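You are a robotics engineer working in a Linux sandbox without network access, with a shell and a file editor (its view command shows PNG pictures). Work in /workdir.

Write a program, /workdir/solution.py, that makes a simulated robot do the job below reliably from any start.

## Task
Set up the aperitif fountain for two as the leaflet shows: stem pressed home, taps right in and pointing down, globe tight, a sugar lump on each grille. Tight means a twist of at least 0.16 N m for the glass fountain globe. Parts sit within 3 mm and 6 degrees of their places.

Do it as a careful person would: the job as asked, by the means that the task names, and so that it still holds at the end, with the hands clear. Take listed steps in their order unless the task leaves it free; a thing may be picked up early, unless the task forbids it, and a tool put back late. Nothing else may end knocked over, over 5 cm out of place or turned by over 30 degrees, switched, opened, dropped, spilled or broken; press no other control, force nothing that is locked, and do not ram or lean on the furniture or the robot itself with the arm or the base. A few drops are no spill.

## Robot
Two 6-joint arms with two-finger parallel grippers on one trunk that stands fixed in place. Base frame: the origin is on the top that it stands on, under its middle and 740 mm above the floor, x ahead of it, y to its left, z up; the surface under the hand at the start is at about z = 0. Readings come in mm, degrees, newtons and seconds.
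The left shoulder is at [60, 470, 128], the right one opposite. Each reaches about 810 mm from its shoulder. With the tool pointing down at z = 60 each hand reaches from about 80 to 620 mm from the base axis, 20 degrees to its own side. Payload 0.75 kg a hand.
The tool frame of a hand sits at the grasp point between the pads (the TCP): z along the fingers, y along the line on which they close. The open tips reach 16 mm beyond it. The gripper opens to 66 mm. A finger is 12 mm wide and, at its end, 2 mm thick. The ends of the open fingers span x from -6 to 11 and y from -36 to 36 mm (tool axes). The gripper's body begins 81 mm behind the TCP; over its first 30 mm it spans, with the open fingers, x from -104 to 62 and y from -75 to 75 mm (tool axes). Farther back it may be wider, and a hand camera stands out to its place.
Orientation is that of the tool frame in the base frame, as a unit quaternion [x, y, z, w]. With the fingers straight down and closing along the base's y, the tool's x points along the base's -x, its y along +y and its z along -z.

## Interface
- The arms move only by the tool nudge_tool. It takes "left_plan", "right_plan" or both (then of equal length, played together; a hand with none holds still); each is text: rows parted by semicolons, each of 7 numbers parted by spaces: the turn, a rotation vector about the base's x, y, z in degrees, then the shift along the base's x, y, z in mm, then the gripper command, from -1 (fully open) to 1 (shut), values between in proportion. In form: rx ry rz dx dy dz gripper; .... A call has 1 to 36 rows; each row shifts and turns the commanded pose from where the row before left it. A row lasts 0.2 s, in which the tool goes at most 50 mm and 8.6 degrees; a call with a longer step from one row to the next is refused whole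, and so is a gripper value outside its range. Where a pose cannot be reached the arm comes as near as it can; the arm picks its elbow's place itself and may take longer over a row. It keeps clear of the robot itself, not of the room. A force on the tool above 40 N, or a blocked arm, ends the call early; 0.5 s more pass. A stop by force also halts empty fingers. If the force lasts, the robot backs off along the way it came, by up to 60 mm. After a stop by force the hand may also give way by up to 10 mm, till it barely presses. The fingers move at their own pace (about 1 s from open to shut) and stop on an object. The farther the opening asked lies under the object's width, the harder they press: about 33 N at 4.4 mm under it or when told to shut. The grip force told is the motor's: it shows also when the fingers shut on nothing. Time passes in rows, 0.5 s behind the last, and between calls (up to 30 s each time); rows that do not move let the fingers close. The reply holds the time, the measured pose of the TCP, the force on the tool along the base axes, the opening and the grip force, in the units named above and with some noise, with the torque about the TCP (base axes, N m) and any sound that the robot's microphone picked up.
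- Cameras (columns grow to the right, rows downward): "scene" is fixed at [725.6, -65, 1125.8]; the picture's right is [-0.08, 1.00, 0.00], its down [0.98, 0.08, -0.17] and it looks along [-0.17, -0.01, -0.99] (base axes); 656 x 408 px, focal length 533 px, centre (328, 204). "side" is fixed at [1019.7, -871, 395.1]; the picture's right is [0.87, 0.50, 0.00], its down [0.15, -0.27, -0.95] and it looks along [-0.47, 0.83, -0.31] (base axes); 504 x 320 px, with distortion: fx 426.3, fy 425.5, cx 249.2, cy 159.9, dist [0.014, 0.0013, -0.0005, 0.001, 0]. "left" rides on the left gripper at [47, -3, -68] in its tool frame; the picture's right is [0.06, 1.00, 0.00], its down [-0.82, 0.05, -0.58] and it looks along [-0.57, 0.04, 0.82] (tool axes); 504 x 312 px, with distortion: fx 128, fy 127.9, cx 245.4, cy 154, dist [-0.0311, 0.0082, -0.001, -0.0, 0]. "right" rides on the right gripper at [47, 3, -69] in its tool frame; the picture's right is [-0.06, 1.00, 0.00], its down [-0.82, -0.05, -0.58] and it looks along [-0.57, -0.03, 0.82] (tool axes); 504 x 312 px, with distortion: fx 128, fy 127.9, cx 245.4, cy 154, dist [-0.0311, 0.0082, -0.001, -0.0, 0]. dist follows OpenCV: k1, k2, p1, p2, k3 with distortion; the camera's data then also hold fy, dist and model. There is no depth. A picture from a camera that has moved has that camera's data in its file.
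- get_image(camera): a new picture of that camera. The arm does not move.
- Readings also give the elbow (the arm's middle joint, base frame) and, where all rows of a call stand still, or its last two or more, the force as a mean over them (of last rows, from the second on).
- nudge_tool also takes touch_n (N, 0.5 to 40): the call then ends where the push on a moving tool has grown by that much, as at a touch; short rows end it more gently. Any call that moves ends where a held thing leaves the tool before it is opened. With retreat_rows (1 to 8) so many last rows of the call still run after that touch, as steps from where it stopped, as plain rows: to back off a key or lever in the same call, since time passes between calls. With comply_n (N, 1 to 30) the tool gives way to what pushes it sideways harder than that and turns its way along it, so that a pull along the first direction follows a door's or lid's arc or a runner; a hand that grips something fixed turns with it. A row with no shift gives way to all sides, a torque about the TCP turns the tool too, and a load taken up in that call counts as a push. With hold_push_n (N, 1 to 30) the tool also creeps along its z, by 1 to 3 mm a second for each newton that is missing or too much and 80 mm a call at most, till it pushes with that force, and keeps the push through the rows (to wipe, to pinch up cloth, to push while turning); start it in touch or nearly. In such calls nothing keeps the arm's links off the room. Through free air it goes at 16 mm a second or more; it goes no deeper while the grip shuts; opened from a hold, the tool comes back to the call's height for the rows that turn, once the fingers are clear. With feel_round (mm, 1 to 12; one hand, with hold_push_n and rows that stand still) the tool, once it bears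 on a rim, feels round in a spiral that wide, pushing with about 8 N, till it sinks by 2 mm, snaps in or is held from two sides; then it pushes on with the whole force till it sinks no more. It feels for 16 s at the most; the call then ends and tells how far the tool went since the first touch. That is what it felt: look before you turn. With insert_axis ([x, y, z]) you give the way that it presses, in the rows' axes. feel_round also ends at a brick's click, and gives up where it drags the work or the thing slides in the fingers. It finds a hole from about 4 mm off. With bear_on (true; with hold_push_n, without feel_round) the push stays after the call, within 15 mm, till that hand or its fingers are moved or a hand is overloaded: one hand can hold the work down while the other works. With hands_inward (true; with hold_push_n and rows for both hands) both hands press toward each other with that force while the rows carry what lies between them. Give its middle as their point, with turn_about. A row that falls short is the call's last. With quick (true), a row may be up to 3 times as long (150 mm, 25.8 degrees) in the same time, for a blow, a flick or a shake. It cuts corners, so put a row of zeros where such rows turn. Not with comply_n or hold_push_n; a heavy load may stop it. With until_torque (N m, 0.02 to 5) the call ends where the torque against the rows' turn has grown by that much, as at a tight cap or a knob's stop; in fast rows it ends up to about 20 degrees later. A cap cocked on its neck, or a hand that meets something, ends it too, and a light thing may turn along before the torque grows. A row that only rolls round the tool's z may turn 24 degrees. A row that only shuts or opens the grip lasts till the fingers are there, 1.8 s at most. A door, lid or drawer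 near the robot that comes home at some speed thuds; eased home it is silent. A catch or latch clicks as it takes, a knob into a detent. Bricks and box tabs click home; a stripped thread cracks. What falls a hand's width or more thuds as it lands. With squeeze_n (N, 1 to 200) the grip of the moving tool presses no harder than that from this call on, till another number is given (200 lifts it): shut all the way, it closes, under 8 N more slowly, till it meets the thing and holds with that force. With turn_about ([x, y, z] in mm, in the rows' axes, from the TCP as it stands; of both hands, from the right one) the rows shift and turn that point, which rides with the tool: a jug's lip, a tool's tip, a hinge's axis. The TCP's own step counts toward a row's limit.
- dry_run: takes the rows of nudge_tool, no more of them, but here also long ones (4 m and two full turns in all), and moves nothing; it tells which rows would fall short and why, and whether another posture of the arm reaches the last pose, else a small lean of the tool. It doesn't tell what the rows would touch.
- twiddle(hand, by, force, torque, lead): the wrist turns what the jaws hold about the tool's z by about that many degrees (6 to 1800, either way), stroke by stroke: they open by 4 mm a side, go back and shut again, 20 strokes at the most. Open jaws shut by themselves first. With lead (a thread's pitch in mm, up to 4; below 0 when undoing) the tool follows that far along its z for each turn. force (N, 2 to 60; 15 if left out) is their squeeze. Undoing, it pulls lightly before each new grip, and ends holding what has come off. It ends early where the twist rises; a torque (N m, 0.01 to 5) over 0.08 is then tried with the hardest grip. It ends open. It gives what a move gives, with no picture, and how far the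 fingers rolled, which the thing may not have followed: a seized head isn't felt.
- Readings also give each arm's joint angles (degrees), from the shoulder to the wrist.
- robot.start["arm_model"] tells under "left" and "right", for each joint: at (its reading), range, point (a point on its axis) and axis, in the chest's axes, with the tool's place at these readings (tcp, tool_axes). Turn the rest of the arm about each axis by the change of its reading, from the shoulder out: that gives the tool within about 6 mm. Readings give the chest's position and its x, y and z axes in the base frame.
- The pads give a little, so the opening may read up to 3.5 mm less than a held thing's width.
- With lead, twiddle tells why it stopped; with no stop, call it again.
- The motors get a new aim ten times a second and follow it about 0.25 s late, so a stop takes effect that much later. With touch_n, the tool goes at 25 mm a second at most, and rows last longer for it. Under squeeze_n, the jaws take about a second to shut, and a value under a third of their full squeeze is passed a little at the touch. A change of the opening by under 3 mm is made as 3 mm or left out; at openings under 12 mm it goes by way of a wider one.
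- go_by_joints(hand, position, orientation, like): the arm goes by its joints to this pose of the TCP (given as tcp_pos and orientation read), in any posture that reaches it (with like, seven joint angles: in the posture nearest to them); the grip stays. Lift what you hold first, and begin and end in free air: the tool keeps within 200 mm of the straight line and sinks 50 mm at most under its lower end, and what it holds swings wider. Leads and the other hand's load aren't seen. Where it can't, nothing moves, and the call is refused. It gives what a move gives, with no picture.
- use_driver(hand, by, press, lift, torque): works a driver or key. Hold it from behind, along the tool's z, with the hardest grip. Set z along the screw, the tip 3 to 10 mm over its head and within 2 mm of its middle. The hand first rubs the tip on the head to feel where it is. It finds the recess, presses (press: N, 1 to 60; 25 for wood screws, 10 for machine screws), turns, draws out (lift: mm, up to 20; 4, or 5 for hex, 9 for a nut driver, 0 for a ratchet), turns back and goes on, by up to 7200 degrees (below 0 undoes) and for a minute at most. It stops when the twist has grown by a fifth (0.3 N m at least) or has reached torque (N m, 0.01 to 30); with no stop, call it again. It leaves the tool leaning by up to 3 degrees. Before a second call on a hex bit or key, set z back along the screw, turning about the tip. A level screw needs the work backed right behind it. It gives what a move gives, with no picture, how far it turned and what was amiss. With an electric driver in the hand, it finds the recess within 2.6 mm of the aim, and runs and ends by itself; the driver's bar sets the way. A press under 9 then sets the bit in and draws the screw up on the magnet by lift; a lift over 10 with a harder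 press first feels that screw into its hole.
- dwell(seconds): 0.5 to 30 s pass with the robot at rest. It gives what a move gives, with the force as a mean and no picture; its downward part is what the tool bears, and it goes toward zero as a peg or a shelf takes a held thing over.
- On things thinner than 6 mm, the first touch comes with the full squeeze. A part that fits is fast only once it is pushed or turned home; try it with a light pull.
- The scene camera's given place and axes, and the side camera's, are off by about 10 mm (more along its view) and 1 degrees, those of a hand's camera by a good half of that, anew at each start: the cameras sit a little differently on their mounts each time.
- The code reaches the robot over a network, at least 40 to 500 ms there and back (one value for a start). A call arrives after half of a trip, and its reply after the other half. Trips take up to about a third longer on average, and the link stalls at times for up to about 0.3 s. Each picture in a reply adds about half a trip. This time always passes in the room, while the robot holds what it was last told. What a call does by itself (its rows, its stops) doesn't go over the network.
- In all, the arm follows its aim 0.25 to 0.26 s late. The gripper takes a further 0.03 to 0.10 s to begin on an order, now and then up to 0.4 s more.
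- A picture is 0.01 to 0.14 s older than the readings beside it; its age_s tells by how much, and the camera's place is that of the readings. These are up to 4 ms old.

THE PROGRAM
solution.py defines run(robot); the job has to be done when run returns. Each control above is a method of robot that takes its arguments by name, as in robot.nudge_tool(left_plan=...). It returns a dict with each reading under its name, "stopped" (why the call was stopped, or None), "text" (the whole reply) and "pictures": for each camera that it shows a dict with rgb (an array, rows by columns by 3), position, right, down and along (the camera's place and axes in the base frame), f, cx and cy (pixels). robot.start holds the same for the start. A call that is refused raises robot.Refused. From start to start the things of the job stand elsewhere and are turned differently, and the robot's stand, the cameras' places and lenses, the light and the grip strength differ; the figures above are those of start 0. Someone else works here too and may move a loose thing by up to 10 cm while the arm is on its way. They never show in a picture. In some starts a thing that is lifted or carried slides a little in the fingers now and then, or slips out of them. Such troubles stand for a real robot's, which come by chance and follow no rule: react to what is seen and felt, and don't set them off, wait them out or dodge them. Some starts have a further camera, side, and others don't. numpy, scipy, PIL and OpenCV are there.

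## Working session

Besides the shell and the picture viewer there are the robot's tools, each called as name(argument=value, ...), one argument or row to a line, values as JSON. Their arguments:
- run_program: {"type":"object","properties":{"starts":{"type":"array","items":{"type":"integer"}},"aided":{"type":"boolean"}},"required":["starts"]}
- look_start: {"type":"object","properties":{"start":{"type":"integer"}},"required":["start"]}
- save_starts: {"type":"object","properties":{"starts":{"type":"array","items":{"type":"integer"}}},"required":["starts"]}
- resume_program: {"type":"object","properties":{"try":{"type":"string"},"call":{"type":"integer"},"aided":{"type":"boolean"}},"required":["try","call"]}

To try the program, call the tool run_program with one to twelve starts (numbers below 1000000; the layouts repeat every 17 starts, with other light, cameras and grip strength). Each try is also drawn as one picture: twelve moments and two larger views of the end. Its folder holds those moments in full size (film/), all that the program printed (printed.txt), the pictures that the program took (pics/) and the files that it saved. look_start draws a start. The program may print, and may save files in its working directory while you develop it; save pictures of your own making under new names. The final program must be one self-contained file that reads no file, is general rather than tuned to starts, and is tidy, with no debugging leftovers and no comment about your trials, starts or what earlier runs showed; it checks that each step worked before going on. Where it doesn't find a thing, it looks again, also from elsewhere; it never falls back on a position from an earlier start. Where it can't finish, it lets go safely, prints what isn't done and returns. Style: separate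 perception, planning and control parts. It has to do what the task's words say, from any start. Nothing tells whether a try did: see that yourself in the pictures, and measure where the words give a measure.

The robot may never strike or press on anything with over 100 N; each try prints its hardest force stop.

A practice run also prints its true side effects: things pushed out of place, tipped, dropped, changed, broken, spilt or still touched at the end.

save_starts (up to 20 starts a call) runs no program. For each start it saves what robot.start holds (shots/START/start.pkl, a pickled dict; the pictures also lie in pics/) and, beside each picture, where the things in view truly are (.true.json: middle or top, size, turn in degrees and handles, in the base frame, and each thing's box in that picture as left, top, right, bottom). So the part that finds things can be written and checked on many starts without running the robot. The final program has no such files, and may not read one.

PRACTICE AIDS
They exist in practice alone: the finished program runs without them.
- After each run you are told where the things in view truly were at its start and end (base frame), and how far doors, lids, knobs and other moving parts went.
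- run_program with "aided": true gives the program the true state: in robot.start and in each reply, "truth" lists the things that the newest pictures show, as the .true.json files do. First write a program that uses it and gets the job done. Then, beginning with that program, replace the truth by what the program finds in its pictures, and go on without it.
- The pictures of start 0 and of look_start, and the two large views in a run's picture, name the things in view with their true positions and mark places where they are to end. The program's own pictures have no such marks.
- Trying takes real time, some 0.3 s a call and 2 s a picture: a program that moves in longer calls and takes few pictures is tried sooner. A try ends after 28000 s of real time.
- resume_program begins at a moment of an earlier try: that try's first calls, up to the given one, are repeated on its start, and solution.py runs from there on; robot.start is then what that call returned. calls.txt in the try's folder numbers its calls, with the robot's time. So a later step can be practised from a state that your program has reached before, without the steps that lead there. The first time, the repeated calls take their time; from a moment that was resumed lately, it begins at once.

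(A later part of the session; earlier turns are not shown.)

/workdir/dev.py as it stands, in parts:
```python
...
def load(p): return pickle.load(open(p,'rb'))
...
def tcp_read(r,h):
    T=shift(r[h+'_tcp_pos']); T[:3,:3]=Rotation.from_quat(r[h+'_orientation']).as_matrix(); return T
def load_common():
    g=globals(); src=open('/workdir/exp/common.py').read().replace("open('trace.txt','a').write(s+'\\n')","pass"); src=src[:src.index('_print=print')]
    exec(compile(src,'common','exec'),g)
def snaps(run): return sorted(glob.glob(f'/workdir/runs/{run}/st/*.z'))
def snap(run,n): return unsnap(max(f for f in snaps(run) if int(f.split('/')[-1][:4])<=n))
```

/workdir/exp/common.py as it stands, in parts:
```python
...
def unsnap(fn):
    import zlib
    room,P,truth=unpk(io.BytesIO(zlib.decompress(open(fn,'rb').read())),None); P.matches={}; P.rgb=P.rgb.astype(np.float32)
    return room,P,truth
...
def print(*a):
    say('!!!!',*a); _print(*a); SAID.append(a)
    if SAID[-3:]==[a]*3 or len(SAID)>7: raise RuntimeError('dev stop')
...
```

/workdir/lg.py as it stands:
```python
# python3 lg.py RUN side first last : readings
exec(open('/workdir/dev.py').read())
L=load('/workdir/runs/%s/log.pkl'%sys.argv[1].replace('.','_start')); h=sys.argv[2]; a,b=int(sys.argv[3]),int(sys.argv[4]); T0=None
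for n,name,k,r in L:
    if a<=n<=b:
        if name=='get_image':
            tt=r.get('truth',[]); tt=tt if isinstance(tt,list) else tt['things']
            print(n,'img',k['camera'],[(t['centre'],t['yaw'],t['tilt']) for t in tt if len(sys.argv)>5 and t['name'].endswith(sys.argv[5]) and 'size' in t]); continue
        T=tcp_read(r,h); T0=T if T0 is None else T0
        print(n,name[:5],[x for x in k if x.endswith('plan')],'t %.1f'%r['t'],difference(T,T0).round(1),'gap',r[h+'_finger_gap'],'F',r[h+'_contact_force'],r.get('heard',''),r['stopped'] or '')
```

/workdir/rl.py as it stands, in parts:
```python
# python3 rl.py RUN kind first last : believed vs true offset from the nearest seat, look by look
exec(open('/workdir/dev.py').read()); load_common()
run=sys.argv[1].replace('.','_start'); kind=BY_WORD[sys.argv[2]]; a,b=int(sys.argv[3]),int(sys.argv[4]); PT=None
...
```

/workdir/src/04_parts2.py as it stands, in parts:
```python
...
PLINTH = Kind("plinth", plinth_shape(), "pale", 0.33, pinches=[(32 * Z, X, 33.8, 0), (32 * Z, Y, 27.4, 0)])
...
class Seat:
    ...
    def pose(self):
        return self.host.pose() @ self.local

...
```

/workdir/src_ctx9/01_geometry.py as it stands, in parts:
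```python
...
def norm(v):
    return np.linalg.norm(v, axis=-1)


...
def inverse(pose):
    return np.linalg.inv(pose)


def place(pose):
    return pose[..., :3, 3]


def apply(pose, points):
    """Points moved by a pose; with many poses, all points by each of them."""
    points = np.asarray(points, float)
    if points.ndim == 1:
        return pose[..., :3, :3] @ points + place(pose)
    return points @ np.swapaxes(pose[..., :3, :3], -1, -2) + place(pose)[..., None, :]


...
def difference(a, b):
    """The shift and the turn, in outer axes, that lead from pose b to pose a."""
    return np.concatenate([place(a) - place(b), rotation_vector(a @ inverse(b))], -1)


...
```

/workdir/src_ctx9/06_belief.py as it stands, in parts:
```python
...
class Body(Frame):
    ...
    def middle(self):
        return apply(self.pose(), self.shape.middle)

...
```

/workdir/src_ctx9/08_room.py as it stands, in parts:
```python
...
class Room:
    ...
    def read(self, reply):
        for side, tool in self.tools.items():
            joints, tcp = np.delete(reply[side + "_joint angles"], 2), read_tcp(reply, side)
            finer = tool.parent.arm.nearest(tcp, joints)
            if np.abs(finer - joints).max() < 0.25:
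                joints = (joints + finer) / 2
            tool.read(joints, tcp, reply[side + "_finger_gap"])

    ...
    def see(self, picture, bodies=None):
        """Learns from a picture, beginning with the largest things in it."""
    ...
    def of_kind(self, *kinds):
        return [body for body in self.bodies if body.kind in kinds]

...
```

```bash
cd /workdir; export OMP_NUM_THREADS=1; python3 lg.py 027.0 left 366 381 lump | grep -v img; ONE=460 python3 zz.py lump 40 027.0:370 027.0:371 027.0:383 027.0:384 027.0:387 027.0:389
```

```text
366 nudge ['left_plan'] t 821.7 [ 0.  0.  0.  0.  0. -0.] gap 17.5 F [-0.7, 1.2, -0.1]  
367 nudge ['right_plan'] t 827.4 [ 0.  -0.4  0.4 -0.1  0.   0.1] gap 17.5 F [-0.5, 2.8, -0.4]  
372 nudge ['left_plan'] t 833.0 [ 1.3 -0.2 -6.7 -1.   1.1 -1.4] gap 17.5 F [1.8, -4.6, -1.1]  
373 nudge ['left_plan'] t 835.0 [ 2.8  1.8 -2.1 -0.7  1.3 -1.2] gap 17.5 F [1.0, -1.4, 0.3]  
374 nudge ['left_plan'] t 836.7 [ 3.   1.8 -4.6 -1.1  1.1 -1.3] gap 17.5 F [3.6, -6.1, -0.2]  
375 nudge ['left_plan'] t 838.1 [ 2.8  1.7 -6.1 -1.3  1.  -1.3] gap 17.5 F [4.3, -6.7, -0.4]  
376 nudge ['left_plan'] t 839.2 [ 3.   2.2 -9.2 -1.3  1.1 -1.2] gap 17.5 F [-1.4, 3.2, -0.1]  
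377 nudge ['left_plan'] t 840.3 [  3.4   2.2 -10.7  -1.4   0.9  -1.2] gap 17.5 F [0.3, -0.3, 2.2]  
378 nudge ['left_plan'] t 841.5 [  3.4   2.  -11.9  -1.3   0.9  -1. ] gap 17.5 F [0.6, -0.9, 2.5]  
379 nudge ['left_plan'] t 842.8 [  3.8   1.5 -12.   -1.4   0.8  -1.3] gap 17.5 F [0.3, -0.2, 4.4]  
380 nudge ['left_plan'] t 843.9 [  3.8   1.3 -11.8  -1.5   0.7  -1. ] gap 17.5 F [1.3, -1.9, 0.2]  
381 nudge ['left_plan'] t 845.0 [  3.9   1.1 -11.7  -1.6   0.6  -1.1] gap 26.2 F [0.8, -1.7, 0.4]  
```

View /workdir/v/a.jpg

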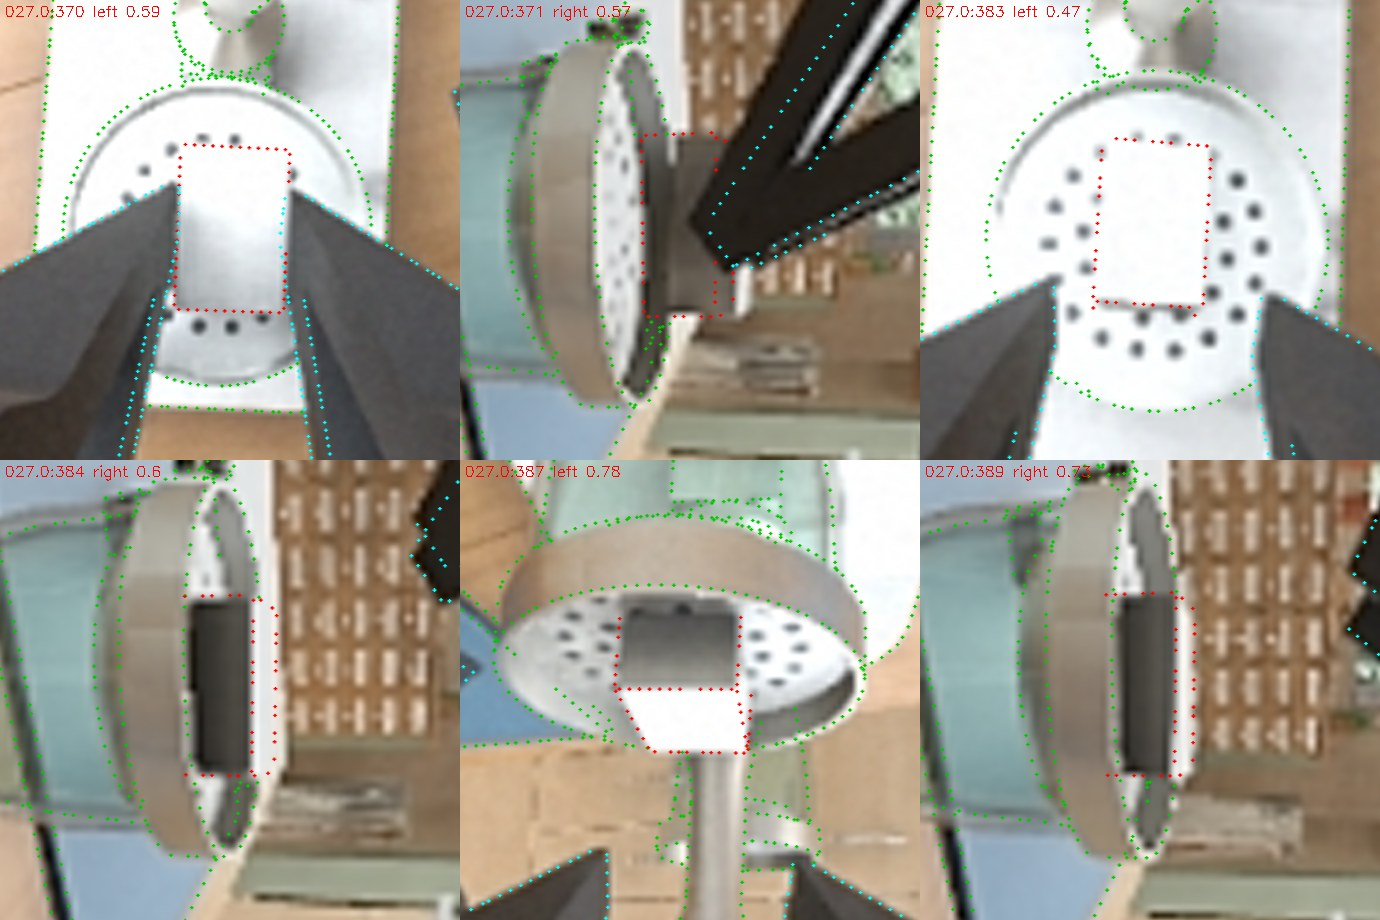

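```bash
cd /workdir; export OMP_NUM_THREADS=1; cat > rp.py <<'E'
exec(open('/workdir/dev.py').read()); load_common()
run=sys.argv[1].replace('.','_start'); a,b=int(sys.argv[2]),int(sys.argv[3])
L=load('/workdir/runs/%s/log.pkl'%run)
room,P,T=snap(run,a); room.see(P)
pl=room.of_kind(PLINTH)[0]
part=next(x for x in room.bodies if x.parent in room.tools.values()); tool=part.parent; h=[k for k,v in room.tools.items() if v is tool][0]
def show(n): print(n,'part',part.middle(),'rel',apply(inverse(pl.pose()),part.middle()),'tool',place(tool.pose()),'wander',difference(tool.local,np.eye(4)),'off',tool.parent.values,'rest',difference(tool.parent.rest,np.eye(4)))
show(a); print('local',difference(part.local,np.eye(4)), 'plinth',difference(pl.pose(),np.eye(4)))
for n,name,k,r in L:
    if a<n<=b and name!='get_image': room.read(r); show(n); print('   ',r[h+'_tcp_pos'],r[h+'_joint angles'])
E
python3 rp.py 027.0 371 380; cat src/08_room.py | sed -n 1,95p
```

```text
371 part [428.59 -31.18 119.58] rel [-70.33  -0.93 119.5 ] tool [420.37 -27.89 135.04] wander [ 0.03  0.57  0.04  0.06  0.19 -0.05] off [-0.46  0.19 -0.31  2.02  0.26  0.77 -4.14 -2.53  1.32] rest [ 1.63 -2.05  0.16  0.07 -0.07 -0.02]
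local [  -2.11    0.1    17.69 -168.91   -0.51  -55.03] plinth [494.89 -54.98   0.14  -0.02  -0.05 -20.49]
372 part [427.52 -32.84 112.05] rel [-70.76  -2.86 111.97] tool [419.65 -29.07 127.58] wander [ 0.02  0.49  0.03  0.05  0.16 -0.04] off [-0.46  0.19 -0.31  2.02  0.26  0.77 -4.14 -2.53  1.32] rest [ 0.08  0.38  0.33  0.03 -0.1  -0.06]
    [424.1, -26.7, 129.0] [60.6, 34.7, 0.0, 65.4, -27.8, 52.2, -130.3]
373 part [428.88 -30.79 116.59] rel [-70.2   -0.46 116.5 ] tool [421.07 -27.13 132.17] wander [ 0.02  0.46  0.03  0.05  0.15 -0.04] off [-0.46  0.19 -0.31  2.02  0.26  0.77 -4.14 -2.53  1.32] rest [-0.08  0.13  0.03 -0.03 -0.06 -0.01]
    [425.6, -24.7, 133.6] [60.4, 34.7, 0.0, 64.4, -27.4, 53.5, -131.0]
374 part [429.2  -30.82 114.14] rel [-69.89  -0.37 114.06] tool [421.34 -27.04 129.68] wander [ 0.02  0.44  0.03  0.05  0.15 -0.04] off [-0.46  0.19 -0.31  2.02  0.26  0.77 -4.14 -2.53  1.32] rest [ 0.13 -0.37  0.03  0.05 -0.01 -0.01]
    [425.8, -24.7, 131.1] [60.4, 34.6, 0.0, 65.2, -27.5, 52.4, -130.6]
375 part [429.09 -30.94 112.7 ] rel [-69.96  -0.52 112.62] tool [421.2  -27.1  128.21] wander [ 0.02  0.43  0.03  0.05  0.14 -0.04] off [-0.46  0.19 -0.31  2.02  0.26  0.77 -4.14 -2.53  1.32] rest [ 0.12  0.24 -0.26 -0.01  0.01 -0.01]
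    [425.6, -24.8, 129.6] [60.3, 34.5, 0.0, 65.8, -27.7, 51.8, -130.2]
376 part [429.3  -30.38 109.59] rel [-69.95   0.07 109.51] tool [421.42 -26.55 125.11] wander [ 0.02  0.42  0.03  0.05  0.14 -0.04] off [-0.46  0.19 -0.31  2.02  0.26  0.77 -4.14 -2.53  1.32] rest [ 0.14  0.08 -0.18 -0.02  0.   -0.02]
    [425.8, -24.3, 126.5] [60.3, 34.6, 0.0, 66.2, -27.9, 51.4, -129.9]
377 part [429.76 -30.35 108.1 ] rel [-69.53   0.26 108.02] tool [421.84 -26.52 123.6 ] wander [ 0.02  0.41  0.03  0.04  0.14 -0.04] off [-0.46  0.19 -0.31  2.02  0.26  0.77 -4.14 -2.53  1.32] rest [ 0.05  0.02 -0.07 -0.02  0.03  0.04]
    [426.2, -24.3, 125.0] [60.3, 34.7, 0.0, 66.3, -28.1, 51.2, -129.5]
378 part [429.79 -30.49 106.89] rel [-69.46   0.14 106.81] tool [421.86 -26.7  122.39] wander [ 0.02  0.4   0.03  0.04  0.13 -0.03] off [-0.46  0.19 -0.31  2.02  0.26  0.77 -4.14 -2.53  1.32] rest [ 0.05  0.27 -0.17 -0.01  0.01 -0.04]
    [426.2, -24.5, 123.8] [60.3, 34.8, 0.0, 66.4, -28.3, 51.1, -129.4]
379 part [430.22 -31.01 106.79] rel [-68.88  -0.2  106.71] tool [422.27 -27.17 122.27] wander [ 0.02  0.4   0.03  0.04  0.13 -0.03] off [-0.46  0.19 -0.31  2.02  0.26  0.77 -4.14 -2.53  1.32] rest [ 0.25 -0.15  0.03 -0.02 -0.05 -0.02]
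    [426.6, -25.0, 123.7] [60.4, 34.8, 0.0, 66.5, -28.5, 50.8, -129.3]
380 part [430.27 -31.19 107.  ] rel [-68.77  -0.35 106.92] tool [422.28 -27.36 122.47] wander [ 0.02  0.4   0.03  0.04  0.13 -0.03] off [-0.46  0.19 -0.31  2.02  0.26  0.77 -4.14 -2.53  1.32] rest [ 0.12 -0.1  -0.03  0.04 -0.05 -0.11]
    [426.6, -25.2, 123.9] [60.4, 34.8, 0.0, 66.5, -28.6, 50.7, -129.2]


ROUGHLY_FLAT = [30, 30, 0.1, 0.05, 0.05, 2]     # how unsure the first pose of a thing is that lies flat on the table


class Room:
    """What is known of the hands, the cameras and the things on the table."""

    def __init__(self, start):
        self.belief = Belief()
        self.tools = {side: Tool(self.belief, Arm(start, side)) for side in SIDES}
        self.cameras = {"scene": Frame(self.belief, camera_pose(start["pictures"]["scene"]), [10, 10, 16, 1, 1, 1])}
        self.mounts = {side: inverse(read_tcp(start, side)) @ camera_pose(start["pictures"][side]) for side in SIDES}
        for side, tool in self.tools.items():
            self.cameras[side] = Frame(self.belief, self.mounts[side], [6, 6, 6, 0.5, 0.5, 0.5], tool)
        self.jaws = Body(self.belief, Kind("finger", FINGERS[1], "dark"), np.eye(4), np.zeros(6))
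        self.bodies, self.clutter, self.front = [], [], None
        self.suspect = []   # balls round spots where something may lie that has not been made out
        self.read(start)

    def read(self, reply):
        for side, tool in self.tools.items():
            joints, tcp = np.delete(reply[side + "_joint angles"], 2), read_tcp(reply, side)
            finer = tool.parent.arm.nearest(tcp, joints)
            if np.abs(finer - joints).max() < 0.25:
                joints = (joints + finer) / 2
            tool.read(joints, tcp, reply[side + "_finger_gap"])

    def read_camera(self, camera, data):
        """A hand's picture tells where that hand has crept to since the last readings."""
        if camera in SIDES:
            linkage = self.tools[camera].parent
            linkage.read(linkage.joints, camera_pose(data) @ inverse(self.mounts[camera]))

    def add(self, kind, pose, sigma):
        self.bodies.append(Body(self.belief, kind, pose, sigma))
        return self.bodies[-1]

    def arm_as_balls(self, side, at_tool):
        linkage = self.tools[side].parent
        centres, radii, _ = arm_balls(linkage.arm, linkage.joints + linkage.offsets, at_tool)
        return Balls(apply(linkage.stand, centres), radii), np.eye(4)

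    def blockers(self, camera, but=None):
        """All that may hide something from a camera."""
        found = [(body.shape, body.pose()) for body in self.bodies if body is not but and body.known and not body.shape.glassy]
        for side, tool in self.tools.items():
            found += tool.fingers() + ([] if side == camera else [self.arm_as_balls(side, GRIPPER_BALLS)])
        return found

    def calibrate_mount(self, picture):
        """Finds where a hand's camera sits, from the dark fingers in its picture."""
        tool, camera = self.tools[picture.camera], self.cameras[picture.camera]
        dark = 1 / (1 + np.exp((picture.rgb.max(2) - 85) / 10))
        for size, spreads in ((4, (8, 8, 5, 5, 3, 3, 2, 2)), (1.6, (3, 3, 2, 2))):
            picture.pose = camera.pose()
            seen = [(Edges(picture, shape, pose, spacing=5), pose) for shape, pose in tool.fingers()]
            points = np.vstack([apply(pose, edges.local[edges.contours]) for edges, pose in seen])
            normals = np.vstack([edges.normals[edges.contours] for edges, _ in seen])

            def score(samples, spread):
                pixels = picture.project(points - size * samples[:, None])
                inner, outer = (sample(blurred(dark, spread), pixels + normals * spread * s) for s in (-1.2, 1.2))
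                return (inner - outer).mean(1)

            camera.reset(tool, shift(size * cross_entropy(score, 3, spreads)) @ picture.pose, [1.5] * 3 + [0.45] * 3)
        matches = []
        for shape, pose in tool.fingers() * 2:
            self.jaws.shape = shape
            self.jaws.reset(tool, pose, [0.15] * 3 + [0.1] * 3)
            matches.append(sight(self.jaws, camera, picture, []) or 0)
        return min(matches[2:]) > self.jaws.kind.least_match

    def see(self, picture, bodies=None):
        """Learns from a picture, beginning with the largest things in it."""
        camera = self.cameras[picture.camera]
        picture.pose = camera.pose()

        def looming(body):
            return picture.focal[0] * body.shape.radius / norm(body.middle() - place(picture.pose))

        for body in sorted(bodies or self.bodies, key=lambda b: (b.kind not in FLAT, -looming(b))):
            body.match = None
            if body.known and body.kind is not LEAFLET and looming(body) > (9 if body.inspected else 13):
                body.match = sight(body, camera, picture, self.blockers(picture.camera, body))
            picture.matches[body] = body.match or 0

    def lay(self, body, pose, sigma):
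        """Notes that a thing lies on the table, where it is known as well as the nearest board is."""
        body.reset(self.landmark(place(pose)), pose, sigma, shift(apply(pose, body.shape.middle)))
        body.known = True

    def landmark(self, point):
        """The nearest board, or else the fixed camera."""
        return min(self.of_kind(*BOARDS), key=lambda board: norm(board.middle() - point), default=self.cameras["scene"])
```

```bash
cd /workdir; export OMP_NUM_THREADS=1; cat > rq.py <<'E'
exec(open('/workdir/dev.py').read()); load_common()
run=sys.argv[1].replace('.','_start'); a,b=int(sys.argv[2]),int(sys.argv[3])
L=load('/workdir/runs/%s/log.pkl'%run)
for f in snaps(run):
    n=int(f.split('/')[-1][:4])
    if not a<=n<=b: continue
    room,P,T=unsnap(f)
    if P.camera=='scene': continue
    lk=room.tools[P.camera].parent
    prev=[r for m,name,k,r in L if m<n and name!='get_image'][-1]; nxt=[r for m,name,k,r in L if m>n and name!='get_image'][0]
    me=[r for m,name,k,r in L if m==n][0]
    tcp=lk.arm.tcp(lk.joints)@lk.rest
    print(n,P.camera[0],'rest',difference(lk.rest,np.eye(4)).round(1),'pic-prev',difference(tcp,tcp_read(prev,P.camera)).round(1),'pic-next',difference(tcp,tcp_read(nxt,P.camera))[:3].round(1),'dt',round(me.get('t',0)-prev['t'],1))
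print([k for k in me], me['text'])
E
python3 rq.py 027.0 300 400
```

```text
301 r rest [-0.6 -1.4  1.6  0.  -0.1  0. ] pic-prev [ 2.   0.7 -0.7  0.   0.  -0. ] pic-next [ 300.3  -41.4 -230.7] dt -627.9
305 r rest [ 2.4 -0.2  0.1 -0.  -0.   0. ] pic-prev [-0.3  2.3  0.5 -0.  -0.  -0. ] pic-next [  8.4 -66.9   2.5] dt -654.5
307 r rest [ 0.4  0.4 -0.3  0.  -0.  -0. ] pic-prev [-0.2  0.5 -0.3 -0.   0.  -0. ] pic-next [ 253.2  151.5 -222.6] dt -660.1
310 l rest [ 2.2 -1.1  0.   0.2 -0.  -0.1] pic-prev [0.3 2.3 0.1 0.1 0.2 0. ] pic-next [  0.2 -25.7  -0.6] dt -675.2
312 l rest [ 0.8 -0.1 -0.2  0.1 -0.  -0. ] pic-prev [-0.3  0.5 -0.5 -0.  -0.1 -0.1] pic-next [ 13.9  18.9 -13.1] dt -681.2
314 l rest [ 2.  -1.   0.6  0.1 -0.   0. ] pic-prev [0.8 2.3 0.2 0.1 0.1 0. ] pic-next [-8.3  0.2 18.4] dt -692.0
316 l rest [ 2.1 -0.9  0.5  0.1 -0.1 -0. ] pic-prev [0.8 2.4 0.5 0.  0.1 0.1] pic-next [-9.6 -1.7 15.8] dt -694.7
320 l rest [ 1.9 -0.9  0.4  0.1 -0.   0. ] pic-prev [0.8 2.2 0.4 0.1 0.1 0. ] pic-next [184.1 434.8 -80.1] dt -701.9
322 l rest [ 1.2 -2.2  0.4  0.1 -0.1 -0. ] pic-prev [1.8 1.6 0.6 0.1 0.  0.1] pic-next [-2.8  9.  10.1] dt -708.2
326 l rest [ 1.  -1.9  0.8  0.1 -0.1 -0. ] pic-prev [1.6 1.6 1.1 0.  0.  0.1] pic-next [1.6 1.3 1.6] dt -725.6
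327 r rest [-0.6 -0.3  1.5 -0.1 -0.1 -0.1] pic-prev [ 0.5  1.7 -0.6  0.1 -0.1 -0. ] pic-next [ 0.3  1.4 -1.1] dt -725.6
332 l rest [ 0.9  0.  -0.2  0.1 -0.   0. ] pic-prev [-0.7  0.7  0.4 -0.1  0.1 -0. ] pic-next [-0.6  0.5 -0. ] dt -742.6
335 l rest [-0.1 -0.5 -0.9  0.1 -0.1 -0.1] pic-prev [ 0.8  0.   0.7 -0.  -0.1  0.1] pic-next [-0.4  1.  19.6] dt -750.0
349 l rest [-0.6 -0.6 -0.1  0.1 -0.  -0.1] pic-prev [ 0.7 -0.5  0.1 -0.1 -0.   0.1] pic-next [37.8 56.1 -8. ] dt -775.1
351 l rest [-0.2 -1.1  1.1  0.2 -0.1  0. ] pic-prev [ 1.3  0.2 -0.8 -0.1 -0.1 -0.1] pic-next [-26.9 -57.6  15.9] dt -780.6
353 l rest [-0.2 -0.8 -0.9  0.1 -0.1 -0.1] pic-prev [ 0.9 -0.3  0.6  0.  -0.   0.1] pic-next [12.3  8.9 20.3] dt -791.1
355 l rest [-0.3 -0.8 -0.9  0.1 -0.1 -0.1] pic-prev [ 1.2 -0.3  0.4  0.1 -0.1  0.1] pic-next [-0.2 -1.4 -0.8] dt -794.1
362 l rest [ 0.2 -0.7 -0.9 -0.  -0.  -0. ] pic-prev [ 0.7 -0.2  0.8  0.   0.   0. ] pic-next [ 70.2 296.9 -94.8] dt -805.6
365 l rest [ 1.5 -2.7  0.2  0.2 -0.   0. ] pic-prev [ 2.1  1.9  0.8  0.1 -0.1  0. ] pic-next [ 5.9  3.6 10.4] dt -819.0
368 l rest [ 1.5 -2.2  0.2  0.1 -0.1 -0. ] pic-prev [ 2.1  1.5  0.6  0.1  0.  -0. ] pic-next [0.8 1.3 7.7] dt -827.4
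369 r rest [-0.4 -0.6  1.4 -0.  -0.2 -0. ] pic-prev [ 0.1  1.4 -1.   0.1 -0.  -0.2] pic-next [ 0.6  1.4 -0.4] dt -827.4
370 l rest [ 1.6 -2.   0.2  0.1 -0.1 -0. ] pic-prev [2.1 1.4 0.7 0.1 0.  0. ] pic-next [0.8 1.2 7.8] dt -827.4
371 r rest [-0.2 -0.9  1.5 -0.  -0.2  0. ] pic-prev [-0.1  1.5 -1.2  0.   0.  -0.2] pic-next [ 0.4  1.5 -0.6] dt -827.4
383 l rest [ 1.5 -2.2 -0.   0.1 -0.1 -0. ] pic-prev [ 1.7  1.5  0.8  0.1  0.  -0. ] pic-next [ -9.    5.8 -12.3] dt -847.4
384 r rest [-0.3 -0.4  1.6 -0.  -0.1 -0.1] pic-prev [ 0.1  1.7 -0.7  0.1 -0.1 -0. ] pic-next [ 0.1  1.6 -0.5] dt -847.4
387 l rest [ 0.6 -0.   0.3  0.2 -0.  -0. ] pic-prev [-0.2  0.1 -0.6 -0.1  0.  -0.1] pic-next [-0.1  0.  -1.1] dt -859.1
389 r rest [-0.2 -0.5  1.5 -0.  -0.1 -0. ] pic-prev [-0.1  1.4 -0.9  0.1 -0.  -0.1] pic-next [ 106.6  376.  -167.6] dt -861.6
393 l rest [ 1.4 -2.2  0.4  0.1 -0.1 -0. ] pic-prev [2.1 1.5 0.7 0.1 0.1 0.1] pic-next [-7.8  7.3 18. ] dt -878.9
395 l rest [ 1.3 -2.4  0.5  0.1 -0.1  0. ] pic-prev [ 2.1  1.6  0.5  0.   0.1 -0. ] pic-next [2.  1.9 0.2] dt -881.8
['stopped', 'text', 'taken', 'truth'] taken
```

```bash
cd /workdir; export OMP_NUM_THREADS=1; cat > rq2.py <<'E'
exec(open('/workdir/dev.py').read()); load_common()
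for run in sys.argv[1:]:
  run=run.replace('.','_start')
  L=load('/workdir/runs/%s/log.pkl'%run); D={'left':[],'right':[]}
  for f in snaps(run):
    n=int(f.split('/')[-1][:4])
    if 'scene' in f: continue
    room,P,T=unsnap(f)
    lk=room.tools[P.camera].parent
    prev=[r for m,name,k,r in L if m<n and name!='get_image'][-1]
    tcp=lk.arm.tcp(lk.joints)@lk.rest
    D[P.camera].append((tcp_read(prev,P.camera),place(tcp)-place(tcp_read(prev,P.camera)),lk.joints,P.pose))
  pickle.dump(D,open('v/rq_%s.pkl'%run,'wb'))
  for h,d in D.items():
    A=np.vstack([np.hstack([np.eye(3),T[:3,:3]]) for T,e,q,_ in d]); b=np.concatenate([e for T,e,q,_ in d])
    x=np.linalg.lstsq(A,b,rcond=None)[0]
    print(run,h,len(d),'raw rms',b.reshape(-1,3).std(0),'c,d',x,'res',(b-A@x).reshape(-1,3).std(0))
E
python3 rq2.py 027.0 027.3 027.4 027.6; cat runs/027_start0/pics/$(ls runs/027_start0/pics | grep left | grep json | head -1); echo; cat start0/pics/000_left.json
```

```text
027_start0 left 69 raw rms [0.93 0.82 0.66] c,d [ 0.82  1.    0.35  0.84 -1.07  0.25] res [0.17 0.21 0.17]
027_start0 right 55 raw rms [0.97 0.86 0.67] c,d [ 1.05  1.26  0.38  0.91 -1.12  0.51] res [0.22 0.17 0.23]
027_start3 left 79 raw rms [0.89 0.99 0.43] c,d [-0.48 -1.23  0.29 -0.43  1.34  0.31] res [0.19 0.17 0.19]
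027_start3 right 59 raw rms [1.24 0.65 0.53] c,d [-0.55 -1.44  0.19 -0.36  1.48  0.19] res [0.24 0.22 0.18]
027_start4 left 75 raw rms [0.7  0.64 0.84] c,d [-0.82  0.58  0.34 -1.07 -0.71  0.25] res [0.22 0.22 0.24]
027_start4 right 68 raw rms [0.71 0.63 0.7 ] c,d [-1.33  0.76  0.26 -1.11 -0.25  0.08] res [0.22 0.25 0.29]
027_start6 left 52 raw rms [0.86 0.67 0.9 ] c,d [ 1.21  0.27  0.31  1.4  -0.41  0.07] res [0.19 0.16 0.2 ]
027_start6 right 56 raw rms [0.89 1.21 0.91] c,d [ 1.64  0.47  0.34  1.85 -0.47  0.31] res [0.18 0.18 0.2 ]
{"position": [299.2, 77.9, 287.0], "right": [-0.059, 0.9981, 0.0125], "down": [0.8204, 0.0413, 0.5702], "along": [0.5687, 0.0439, -0.8214], "f": 128.0, "cx": 245.4, "cy": 154.0, "fy": 127.9, "dist": [-0.0311, 0.0082, -0.001, -0.0, 0], "model": "radial", "age_s": 0.106}
{"position": [299.2, 77.9, 287.0], "right": [-0.059, 0.9981, 0.0125], "down": [0.8204, 0.0413, 0.5702], "along": [0.5687, 0.0439, -0.8214], "f": 128.0, "cx": 245.4, "cy": 154.0, "fy": 127.9, "dist": [-0.0311, 0.0082, -0.001, -0.0, 0], "model": "radial", "age_s": 0.106}
```

```bash
cd /workdir; export OMP_NUM_THREADS=1; cat > rq3.py <<'E'
exec(open('/workdir/dev.py').read())
for f in sorted(glob.glob('v/rq_*.pkl')):
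  for h,d in load(f).items():
    A=np.vstack([np.hstack([np.eye(3),T[:3,:3]]) for T,e,q,_ in d]); b=np.concatenate([e for T,e,q,_ in d])
    x=np.linalg.lstsq(A,b,rcond=None)[0]; r=norm((b-A@x).reshape(-1,3))
    print(f,h,np.sort(r)[-6:])
E
python3 rq3.py; grep -n "read_camera\|mounts" src/*.py; cat v/pr1.txt | tail -8 | cut -c1-200;  cat v/pr2.txt | tail -4| cut -c1-200
```

```text
v/rq_027_start0.pkl left [0.47 0.49 0.56 0.6  0.7  0.96]
v/rq_027_start0.pkl right [0.48 0.48 0.53 0.62 1.1  1.2 ]
v/rq_027_start3.pkl left [0.52 0.54 0.59 0.61 0.65 0.74]
v/rq_027_start3.pkl right [0.47 0.48 0.5  0.64 0.68 1.7 ]
v/rq_027_start4.pkl left [0.61 0.67 0.76 0.82 0.97 1.29]
v/rq_027_start4.pkl right [0.6  0.63 0.72 1.04 1.47 1.65]
v/rq_027_start6.pkl left [0.46 0.49 0.5  0.54 0.55 0.92]
v/rq_027_start6.pkl right [0.44 0.49 0.5  0.53 0.91 0.94]
src/08_room.py:13:        self.mounts = {side: inverse(read_tcp(start, side)) @ camera_pose(start["pictures"][side]) for side in SIDES}
src/08_room.py:15:            self.cameras[side] = Frame(self.belief, self.mounts[side], [6, 6, 6, 0.5, 0.5, 0.5], tool)
src/08_room.py:29:    def read_camera(self, camera, data):
src/08_room.py:33:            linkage.read(linkage.joints, camera_pose(data) @ inverse(self.mounts[camera]))
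src/12_job.py:18:        self.room.read_camera(camera, data)
2 1 pl(493,-4,-99)* ste:l0.3 gla:r0.0 gla:l0.0 gri:l0.0 gri:r0.6 lum:l1.1 lum:r1.5 tap:l0.0 tap:r0.7 key:l0.4 key:r1.3 glo:r0.0 sweep 90/72 42s
2 -1 pl(493,-4,-99)* ste:l0.7 gla:r0.0 gla:l0.0 gri:l0.0 gri:r0.6 lum:l1.1 lum:r1.5 tap:l0.0 tap:r0.7 key:l0.4 key:r1.3 glo:r0.0 sweep 90/72 24s
4 1 pl(471,13,50)* ste:l0.7 gla:l0.0 gla:r0.0 gri:r0.6 gri:l0.6 lum:r1.6 lum:l2.2 tap:r0.1 tap:l0.5 key:r1.2 key:l2.4 glo:r0.1 sweep 90/96 17s
4 -1 pl(471,13,50)* ste:l1.3 gla:l0.0 gla:r0.0 gri:r0.6 gri:l0.6 lum:r1.6 lum:l2.2 tap:r0.1 tap:l0.5 key:r1.2 key:l2.4 glo:r0.0 sweep 90/96 18s
6 1 pl(446,57,21)* ste:l0.2 gla:l0.0 gla:r0.0 gri:r0.6 gri:l0.6 lum:r1.9 lum:l3.2 tap:r0.2 tap:l1.4 key:l0.4 key:r0.4 glo:r0.0 sweep 120/78 23s
6 -1 pl(446,57,21)* ste:l0.7 gla:r0.0 gla:l0.1 gri:r0.6 gri:l0.6 lum:r1.9 lum:l3.2 tap:r0.2 tap:l1.4 key:l0.4 key:r0.4 glo:r0.0 sweep 120/78 20s
8 1 pl(458,67,31)* ste:l0.8 gla:l0.0 gla:r0.0 gri:l0.4 gri:r0.6 lum:l2.0 lum:r2.2 tap:r0.1 tap:l1.2 key:l0.5 key:r1.1 glo:r0.2 sweep 114/66 20s
8 -1 pl(458,67,31)* ste:l0.1 gla:l0.0 gla:r0.0 gri:r0.6 gri:l1.8 lum:r2.2 lum:l2.9 tap:r0.1 tap:l1.2 key:l0.5 key:r1.1 glo:r0.2 sweep 114/66 15s
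9 1 pl(459,3,-55)* ste:l1.0 gla:r0.0 gla:l0.0 gri:r0.6 gri:l0.6 lum:l1.5 lum:r3.4 tap:l0.0 tap:r0.2 key:r0.6 key:l1.1 glo:r0.0 sweep 84/90 13s
9 -1 pl(459,3,-55)* ste:l1.8 gla:r0.0 gla:l0.0 gri:r0.6 gri:l0.6 lum:l1.5 lum:r3.4 tap:l0.0 tap:r0.2 key:r0.6 key:l1.1 glo:r0.0 sweep 84/90 13s
11 1 pl(482,26,-128)* ste:l0.6 gla:r0.0 glass:DETOUR(0.4) gla:l0.0 gri:r0.6 gri:l0.6 lum:r1.6 lum:l3.0 tap:r0.1 tap:l1.3 key:l0.5 key:r1.2 glo:r0.0 sweep 78/78 22s
11 -1 pl(482,26,-128)* ste:l0.8 gla:r0.0 gla:l0.1 gri:r0.6 gri:l0.6 lum:r1.6 lum:l3.0 tap:r0.1 tap:l1.3 key:l0.5 key:r1.2 glo:r0.1 sweep 78/78 17s
```

```bash
cd /workdir; for s in 6 0 3 4; do echo == $s; grep -n "" runs/027_start$s/trace.txt | sed -n '/choose stem/,/CONFIRM.*stem/p' | grep -B12 "home" | cut -c1-175 | tail -13; done
```

```text
== 6
== 0
77:    glide 62 l miss [ 0.7 -0.4  1.8 -0.  -0.3  0.1] push 1.50 F [ 1.9 -1.6 -2.2] T [ 0.07 -0.02  0.07] gap 14.40 sur [-0.16  0.51  0.69  0.39  0.34 -0.3 ]
78:    glide 63 l miss [ 0.1 -0.1 -5.3  0.3 -0.1 -0.1] push 3.00 F [ 1.8 -2.4 -1.6] T [-0.09 -0.03 -0.03] gap 14.40 sur [-0.15  0.87  0.42  0.27  0.31  0.19]
79:  pressed 63 left -1.57 push 3.00 
80:    glide 64 l miss [ 0.3 -0.3 -2.7  0.3 -0.  -0.1] push 0.00 F [ 0.   0.4 -2.6] T [ 0.08 -0.01 -0.06] gap 14.40 sur [-0.12  0.99  0.73  0.49 -0.18 -0.28]
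81:    glide 65 l miss [ 0.9 -0.3  1.7 -0.   0.3  0. ] push 0.00 F [ 0.9  0.5 -0.1] T [ 0.17  0.05 -0.08] gap 14.40 sur [-0.12  1.14  1.12  0.5  -0.4  -0.95]
82:    glide 66 l miss [ 0.9 -0.6  2.8 -0.2  0.2  0.2] push 0.00 F [ 6.7 -4.3 -1.9] T [ 0.09  0.04 -0.07] gap 14.40 sur [ 0.14 -1.32  0.94  0.25 -0.21 -0.82]
83:    glide 67 l miss [ 0.4 -0.7  2.9 -0.2 -0.1  0.3] push 5.00 F [ 4.3 -2.2  1.9] T [ 0.03  0.07 -0.06] gap 14.40 sur [ 0.04 -0.33  0.39 -0.05  0.13 -0.21]
84:    glide 68 l miss [-0.1 -1.   3.1 -0.1 -0.3  0.1] push 10.00 F [-4.6  3.3  9.9] T [-0.04  0.01  0.07] gap 14.40 sur [-0.22  1.49 -0.31  0.01  0.41 -0.44]
85:    glide 69 l miss [-0.2 -0.5  2.7 -0.1 -0.2 -0.2] push 15.00 F [ 1.3 -0.7 15.9] T [-0.13 -0.07  0.11] gap 14.40 sur [-0.15  1.4   0.77  0.28  0.   -0.39]
86:  # 70 ['heard: snap']
87:    glide 70 l miss [ 0.3 -0.7  1.6 -0.1 -0.   0. ] push 20.00 F [ 0.7 -1.8 17.9] T [-0.18  0.07 -0.11] gap 14.40 sur [-0.16  1.28  0.73  0.26 -0.18 -0.44]
88:  pressed 70 left 5.51 push 20.00 snap
89:home 70 [ 0.81 -0.23  0.51 -0.06 -0.06  0.04] True
== 3
71:    glide 59 l miss [-0.4 -0.6  1.7 -0.6 -0.2 -0.2] push 0.00 F [-3.   1.8 -1.6] T [-0.21 -0.01  0.04] gap 43.80 sur [-0.14  1.61 -1.65 -0.43  0.94  0.92]
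72:    glide 60 l miss [-0.3 -0.9  2.2 -0.3 -0.3 -0.2] push 1.50 F [-5.5  4.3 -2.4] T [-0.26 -0.1   0.11] gap 43.80 sur [-0.06  1.15 -0.61 -0.26  0.43  0.46]
73:    glide 61 l miss [ 0.8  1.7 -4.5  0.3 -0.1 -0.2] push 3.00 F [ 3.2 -3.2  0.1] T [-0.34 -0.49  0.05] gap 43.90 sur [ 0.01  1.33 -0.53  0.12  0.84  1.1 ]
74:  pressed 61 left -1.49 push 3.00 
75:    glide 62 l miss [ 0.4 -0.  -5.8  0.2  0.2  0.1] push 0.00 F [ 9.5 -6.9 -0.7] T [ 0.02 -0.14 -0.06] gap 43.80 sur [-0.15 -1.25  0.02  0.19  0.2   0.07]
76:    glide 63 l miss [-0.5  0.3  2.6 -0.4 -0.   0.2] push 0.00 F [ 7.2 -5.5  3.3] T [ 0.16  0.   -0.01] gap 43.80 sur [ 0.01 -0.43 -0.03 -0.13  0.15 -0.13]
77:    glide 64 l miss [-0.9 -0.2  3.3 -0.6 -0.   0. ] push 5.00 F [0.8 0.  6.7] T [ 0.11  0.07 -0.06] gap 43.80 sur [ 0.18  1.76 -1.59 -0.64  0.79  0.54]
78:    glide 65 l miss [-1.4 -1.   2.7 -0.3 -0.2 -0.2] push 10.00 F [-3.8  3.2  9.8] T [-0.08  0.06  0.  ] gap 43.80 sur [-0.05  1.46 -1.17 -0.21  0.54  0.37]
79:    glide 66 l miss [-1.3 -1.2  3.  -0.4 -0.2 -0.1] push 15.00 F [-3.6  2.2 13. ] T [-0.04  0.16  0.02] gap 43.80 sur [-0.24  1.42 -0.94 -0.3   0.24  0.32]
80:  # 67 ['heard: snap']
81:    glide 67 l miss [-0.8 -1.4  2.3 -0.4 -0.4 -0.3] push 20.00 F [-5.2  0.3 14.1] T [-0.36 -0.02  0.22] gap 43.80 sur [-0.25  1.33 -0.99 -0.24  0.59  0.59]
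82:  pressed 67 left 4.81 push 20.00 snap
83:home 67 [ 1.24  0.47 -0.19 -0.21 -0.57 -0.28] True
== 4
55:    glide 39 l miss [-0.8 -0.3 -1.4  0.1  0.  -0.1] push 0.00 F [-1.4  0.5 -2.1] T [-0.07 -0.02 -0.04] gap 14.50 sur [-0.19  1.06  0.23 -0.27 -0.12 -0.1 ]
56:  pressed 39 left -1.13 push 0.00 
57:    glide 40 l miss [ 0.5 -0.  -0.7  0.1  0.1  0.1] push 0.00 F [ 0.6 -0.1 -1.7] T [0.09 0.1  0.05] gap 14.20 sur [-0.    1.08  0.6   0.38  0.27 -0.43]
58:    glide 41 l miss [-0.2 -0.5 -0.1  0.2 -0.1  0.2] push 0.00 F [ 0.7 -1.3 -1.8] T [0.16 0.02 0.01] gap 14.20 sur [-0.11  1.27  0.44  0.09  0.46 -0.04]
59:    glide 42 l miss [ 0.1  0.1  2.  -0.1  0.  -0. ] push 0.00 F [-1.4  0.7  0.7] T [0.19 0.06 0.  ] gap 14.20 sur [-0.14  1.32  0.51  0.27  0.14 -0.45]
60:    glide 43 l miss [ 0.4  0.2  3.  -0.2  0.2  0.2] push 0.00 F [-0.9  0.6  1.7] T [0.18 0.05 0.02] gap 14.20 sur [ 0.11  1.47  0.46  0.29  0.22 -0.72]
61:    glide 44 l miss [ 0.1 -0.4  2.6 -0.5 -0.3  0.2] push 5.00 F [ 1.2 -1.5  7.9] T [0.07 0.   0.01] gap 14.20 sur [ 0.03  1.28  0.42 -0.65  0.03  0.43]
62:    glide 45 l miss [ 0.6 -1.   2.8 -0.1 -0.1  0.1] push 10.00 F [-4.5  3.3  9.7] T [-0.02  0.09 -0.13] gap 14.50 sur [-0.24  1.32 -0.23 -0.24  0.21  0.05]
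63:    glide 46 l miss [ 1.  -1.3  2.5 -0.1 -0.   0.3] push 15.00 F [ 1.  -2.3 16.9] T [-0.35 -0.02 -0.04] gap 14.50 sur [-0.32  1.31  0.75  0.    0.6  -0.43]
64:  # 47 ['heard: snap']
65:    glide 47 l miss [ 0.5 -1.3  1.8  0.3 -0.2  0.4] push 20.00 F [ 0.4 -1.1 22.4] T [-0.37  0.06 -0.09] gap 14.50 sur [-0.35  1.36  0.64 -0.41  0.88 -0.08]
66:  pressed 47 left 4.98 push 20.00 snap
67:home 47 [-0.27 -0.89 -0.02  0.23 -0.35  0.35] True
```

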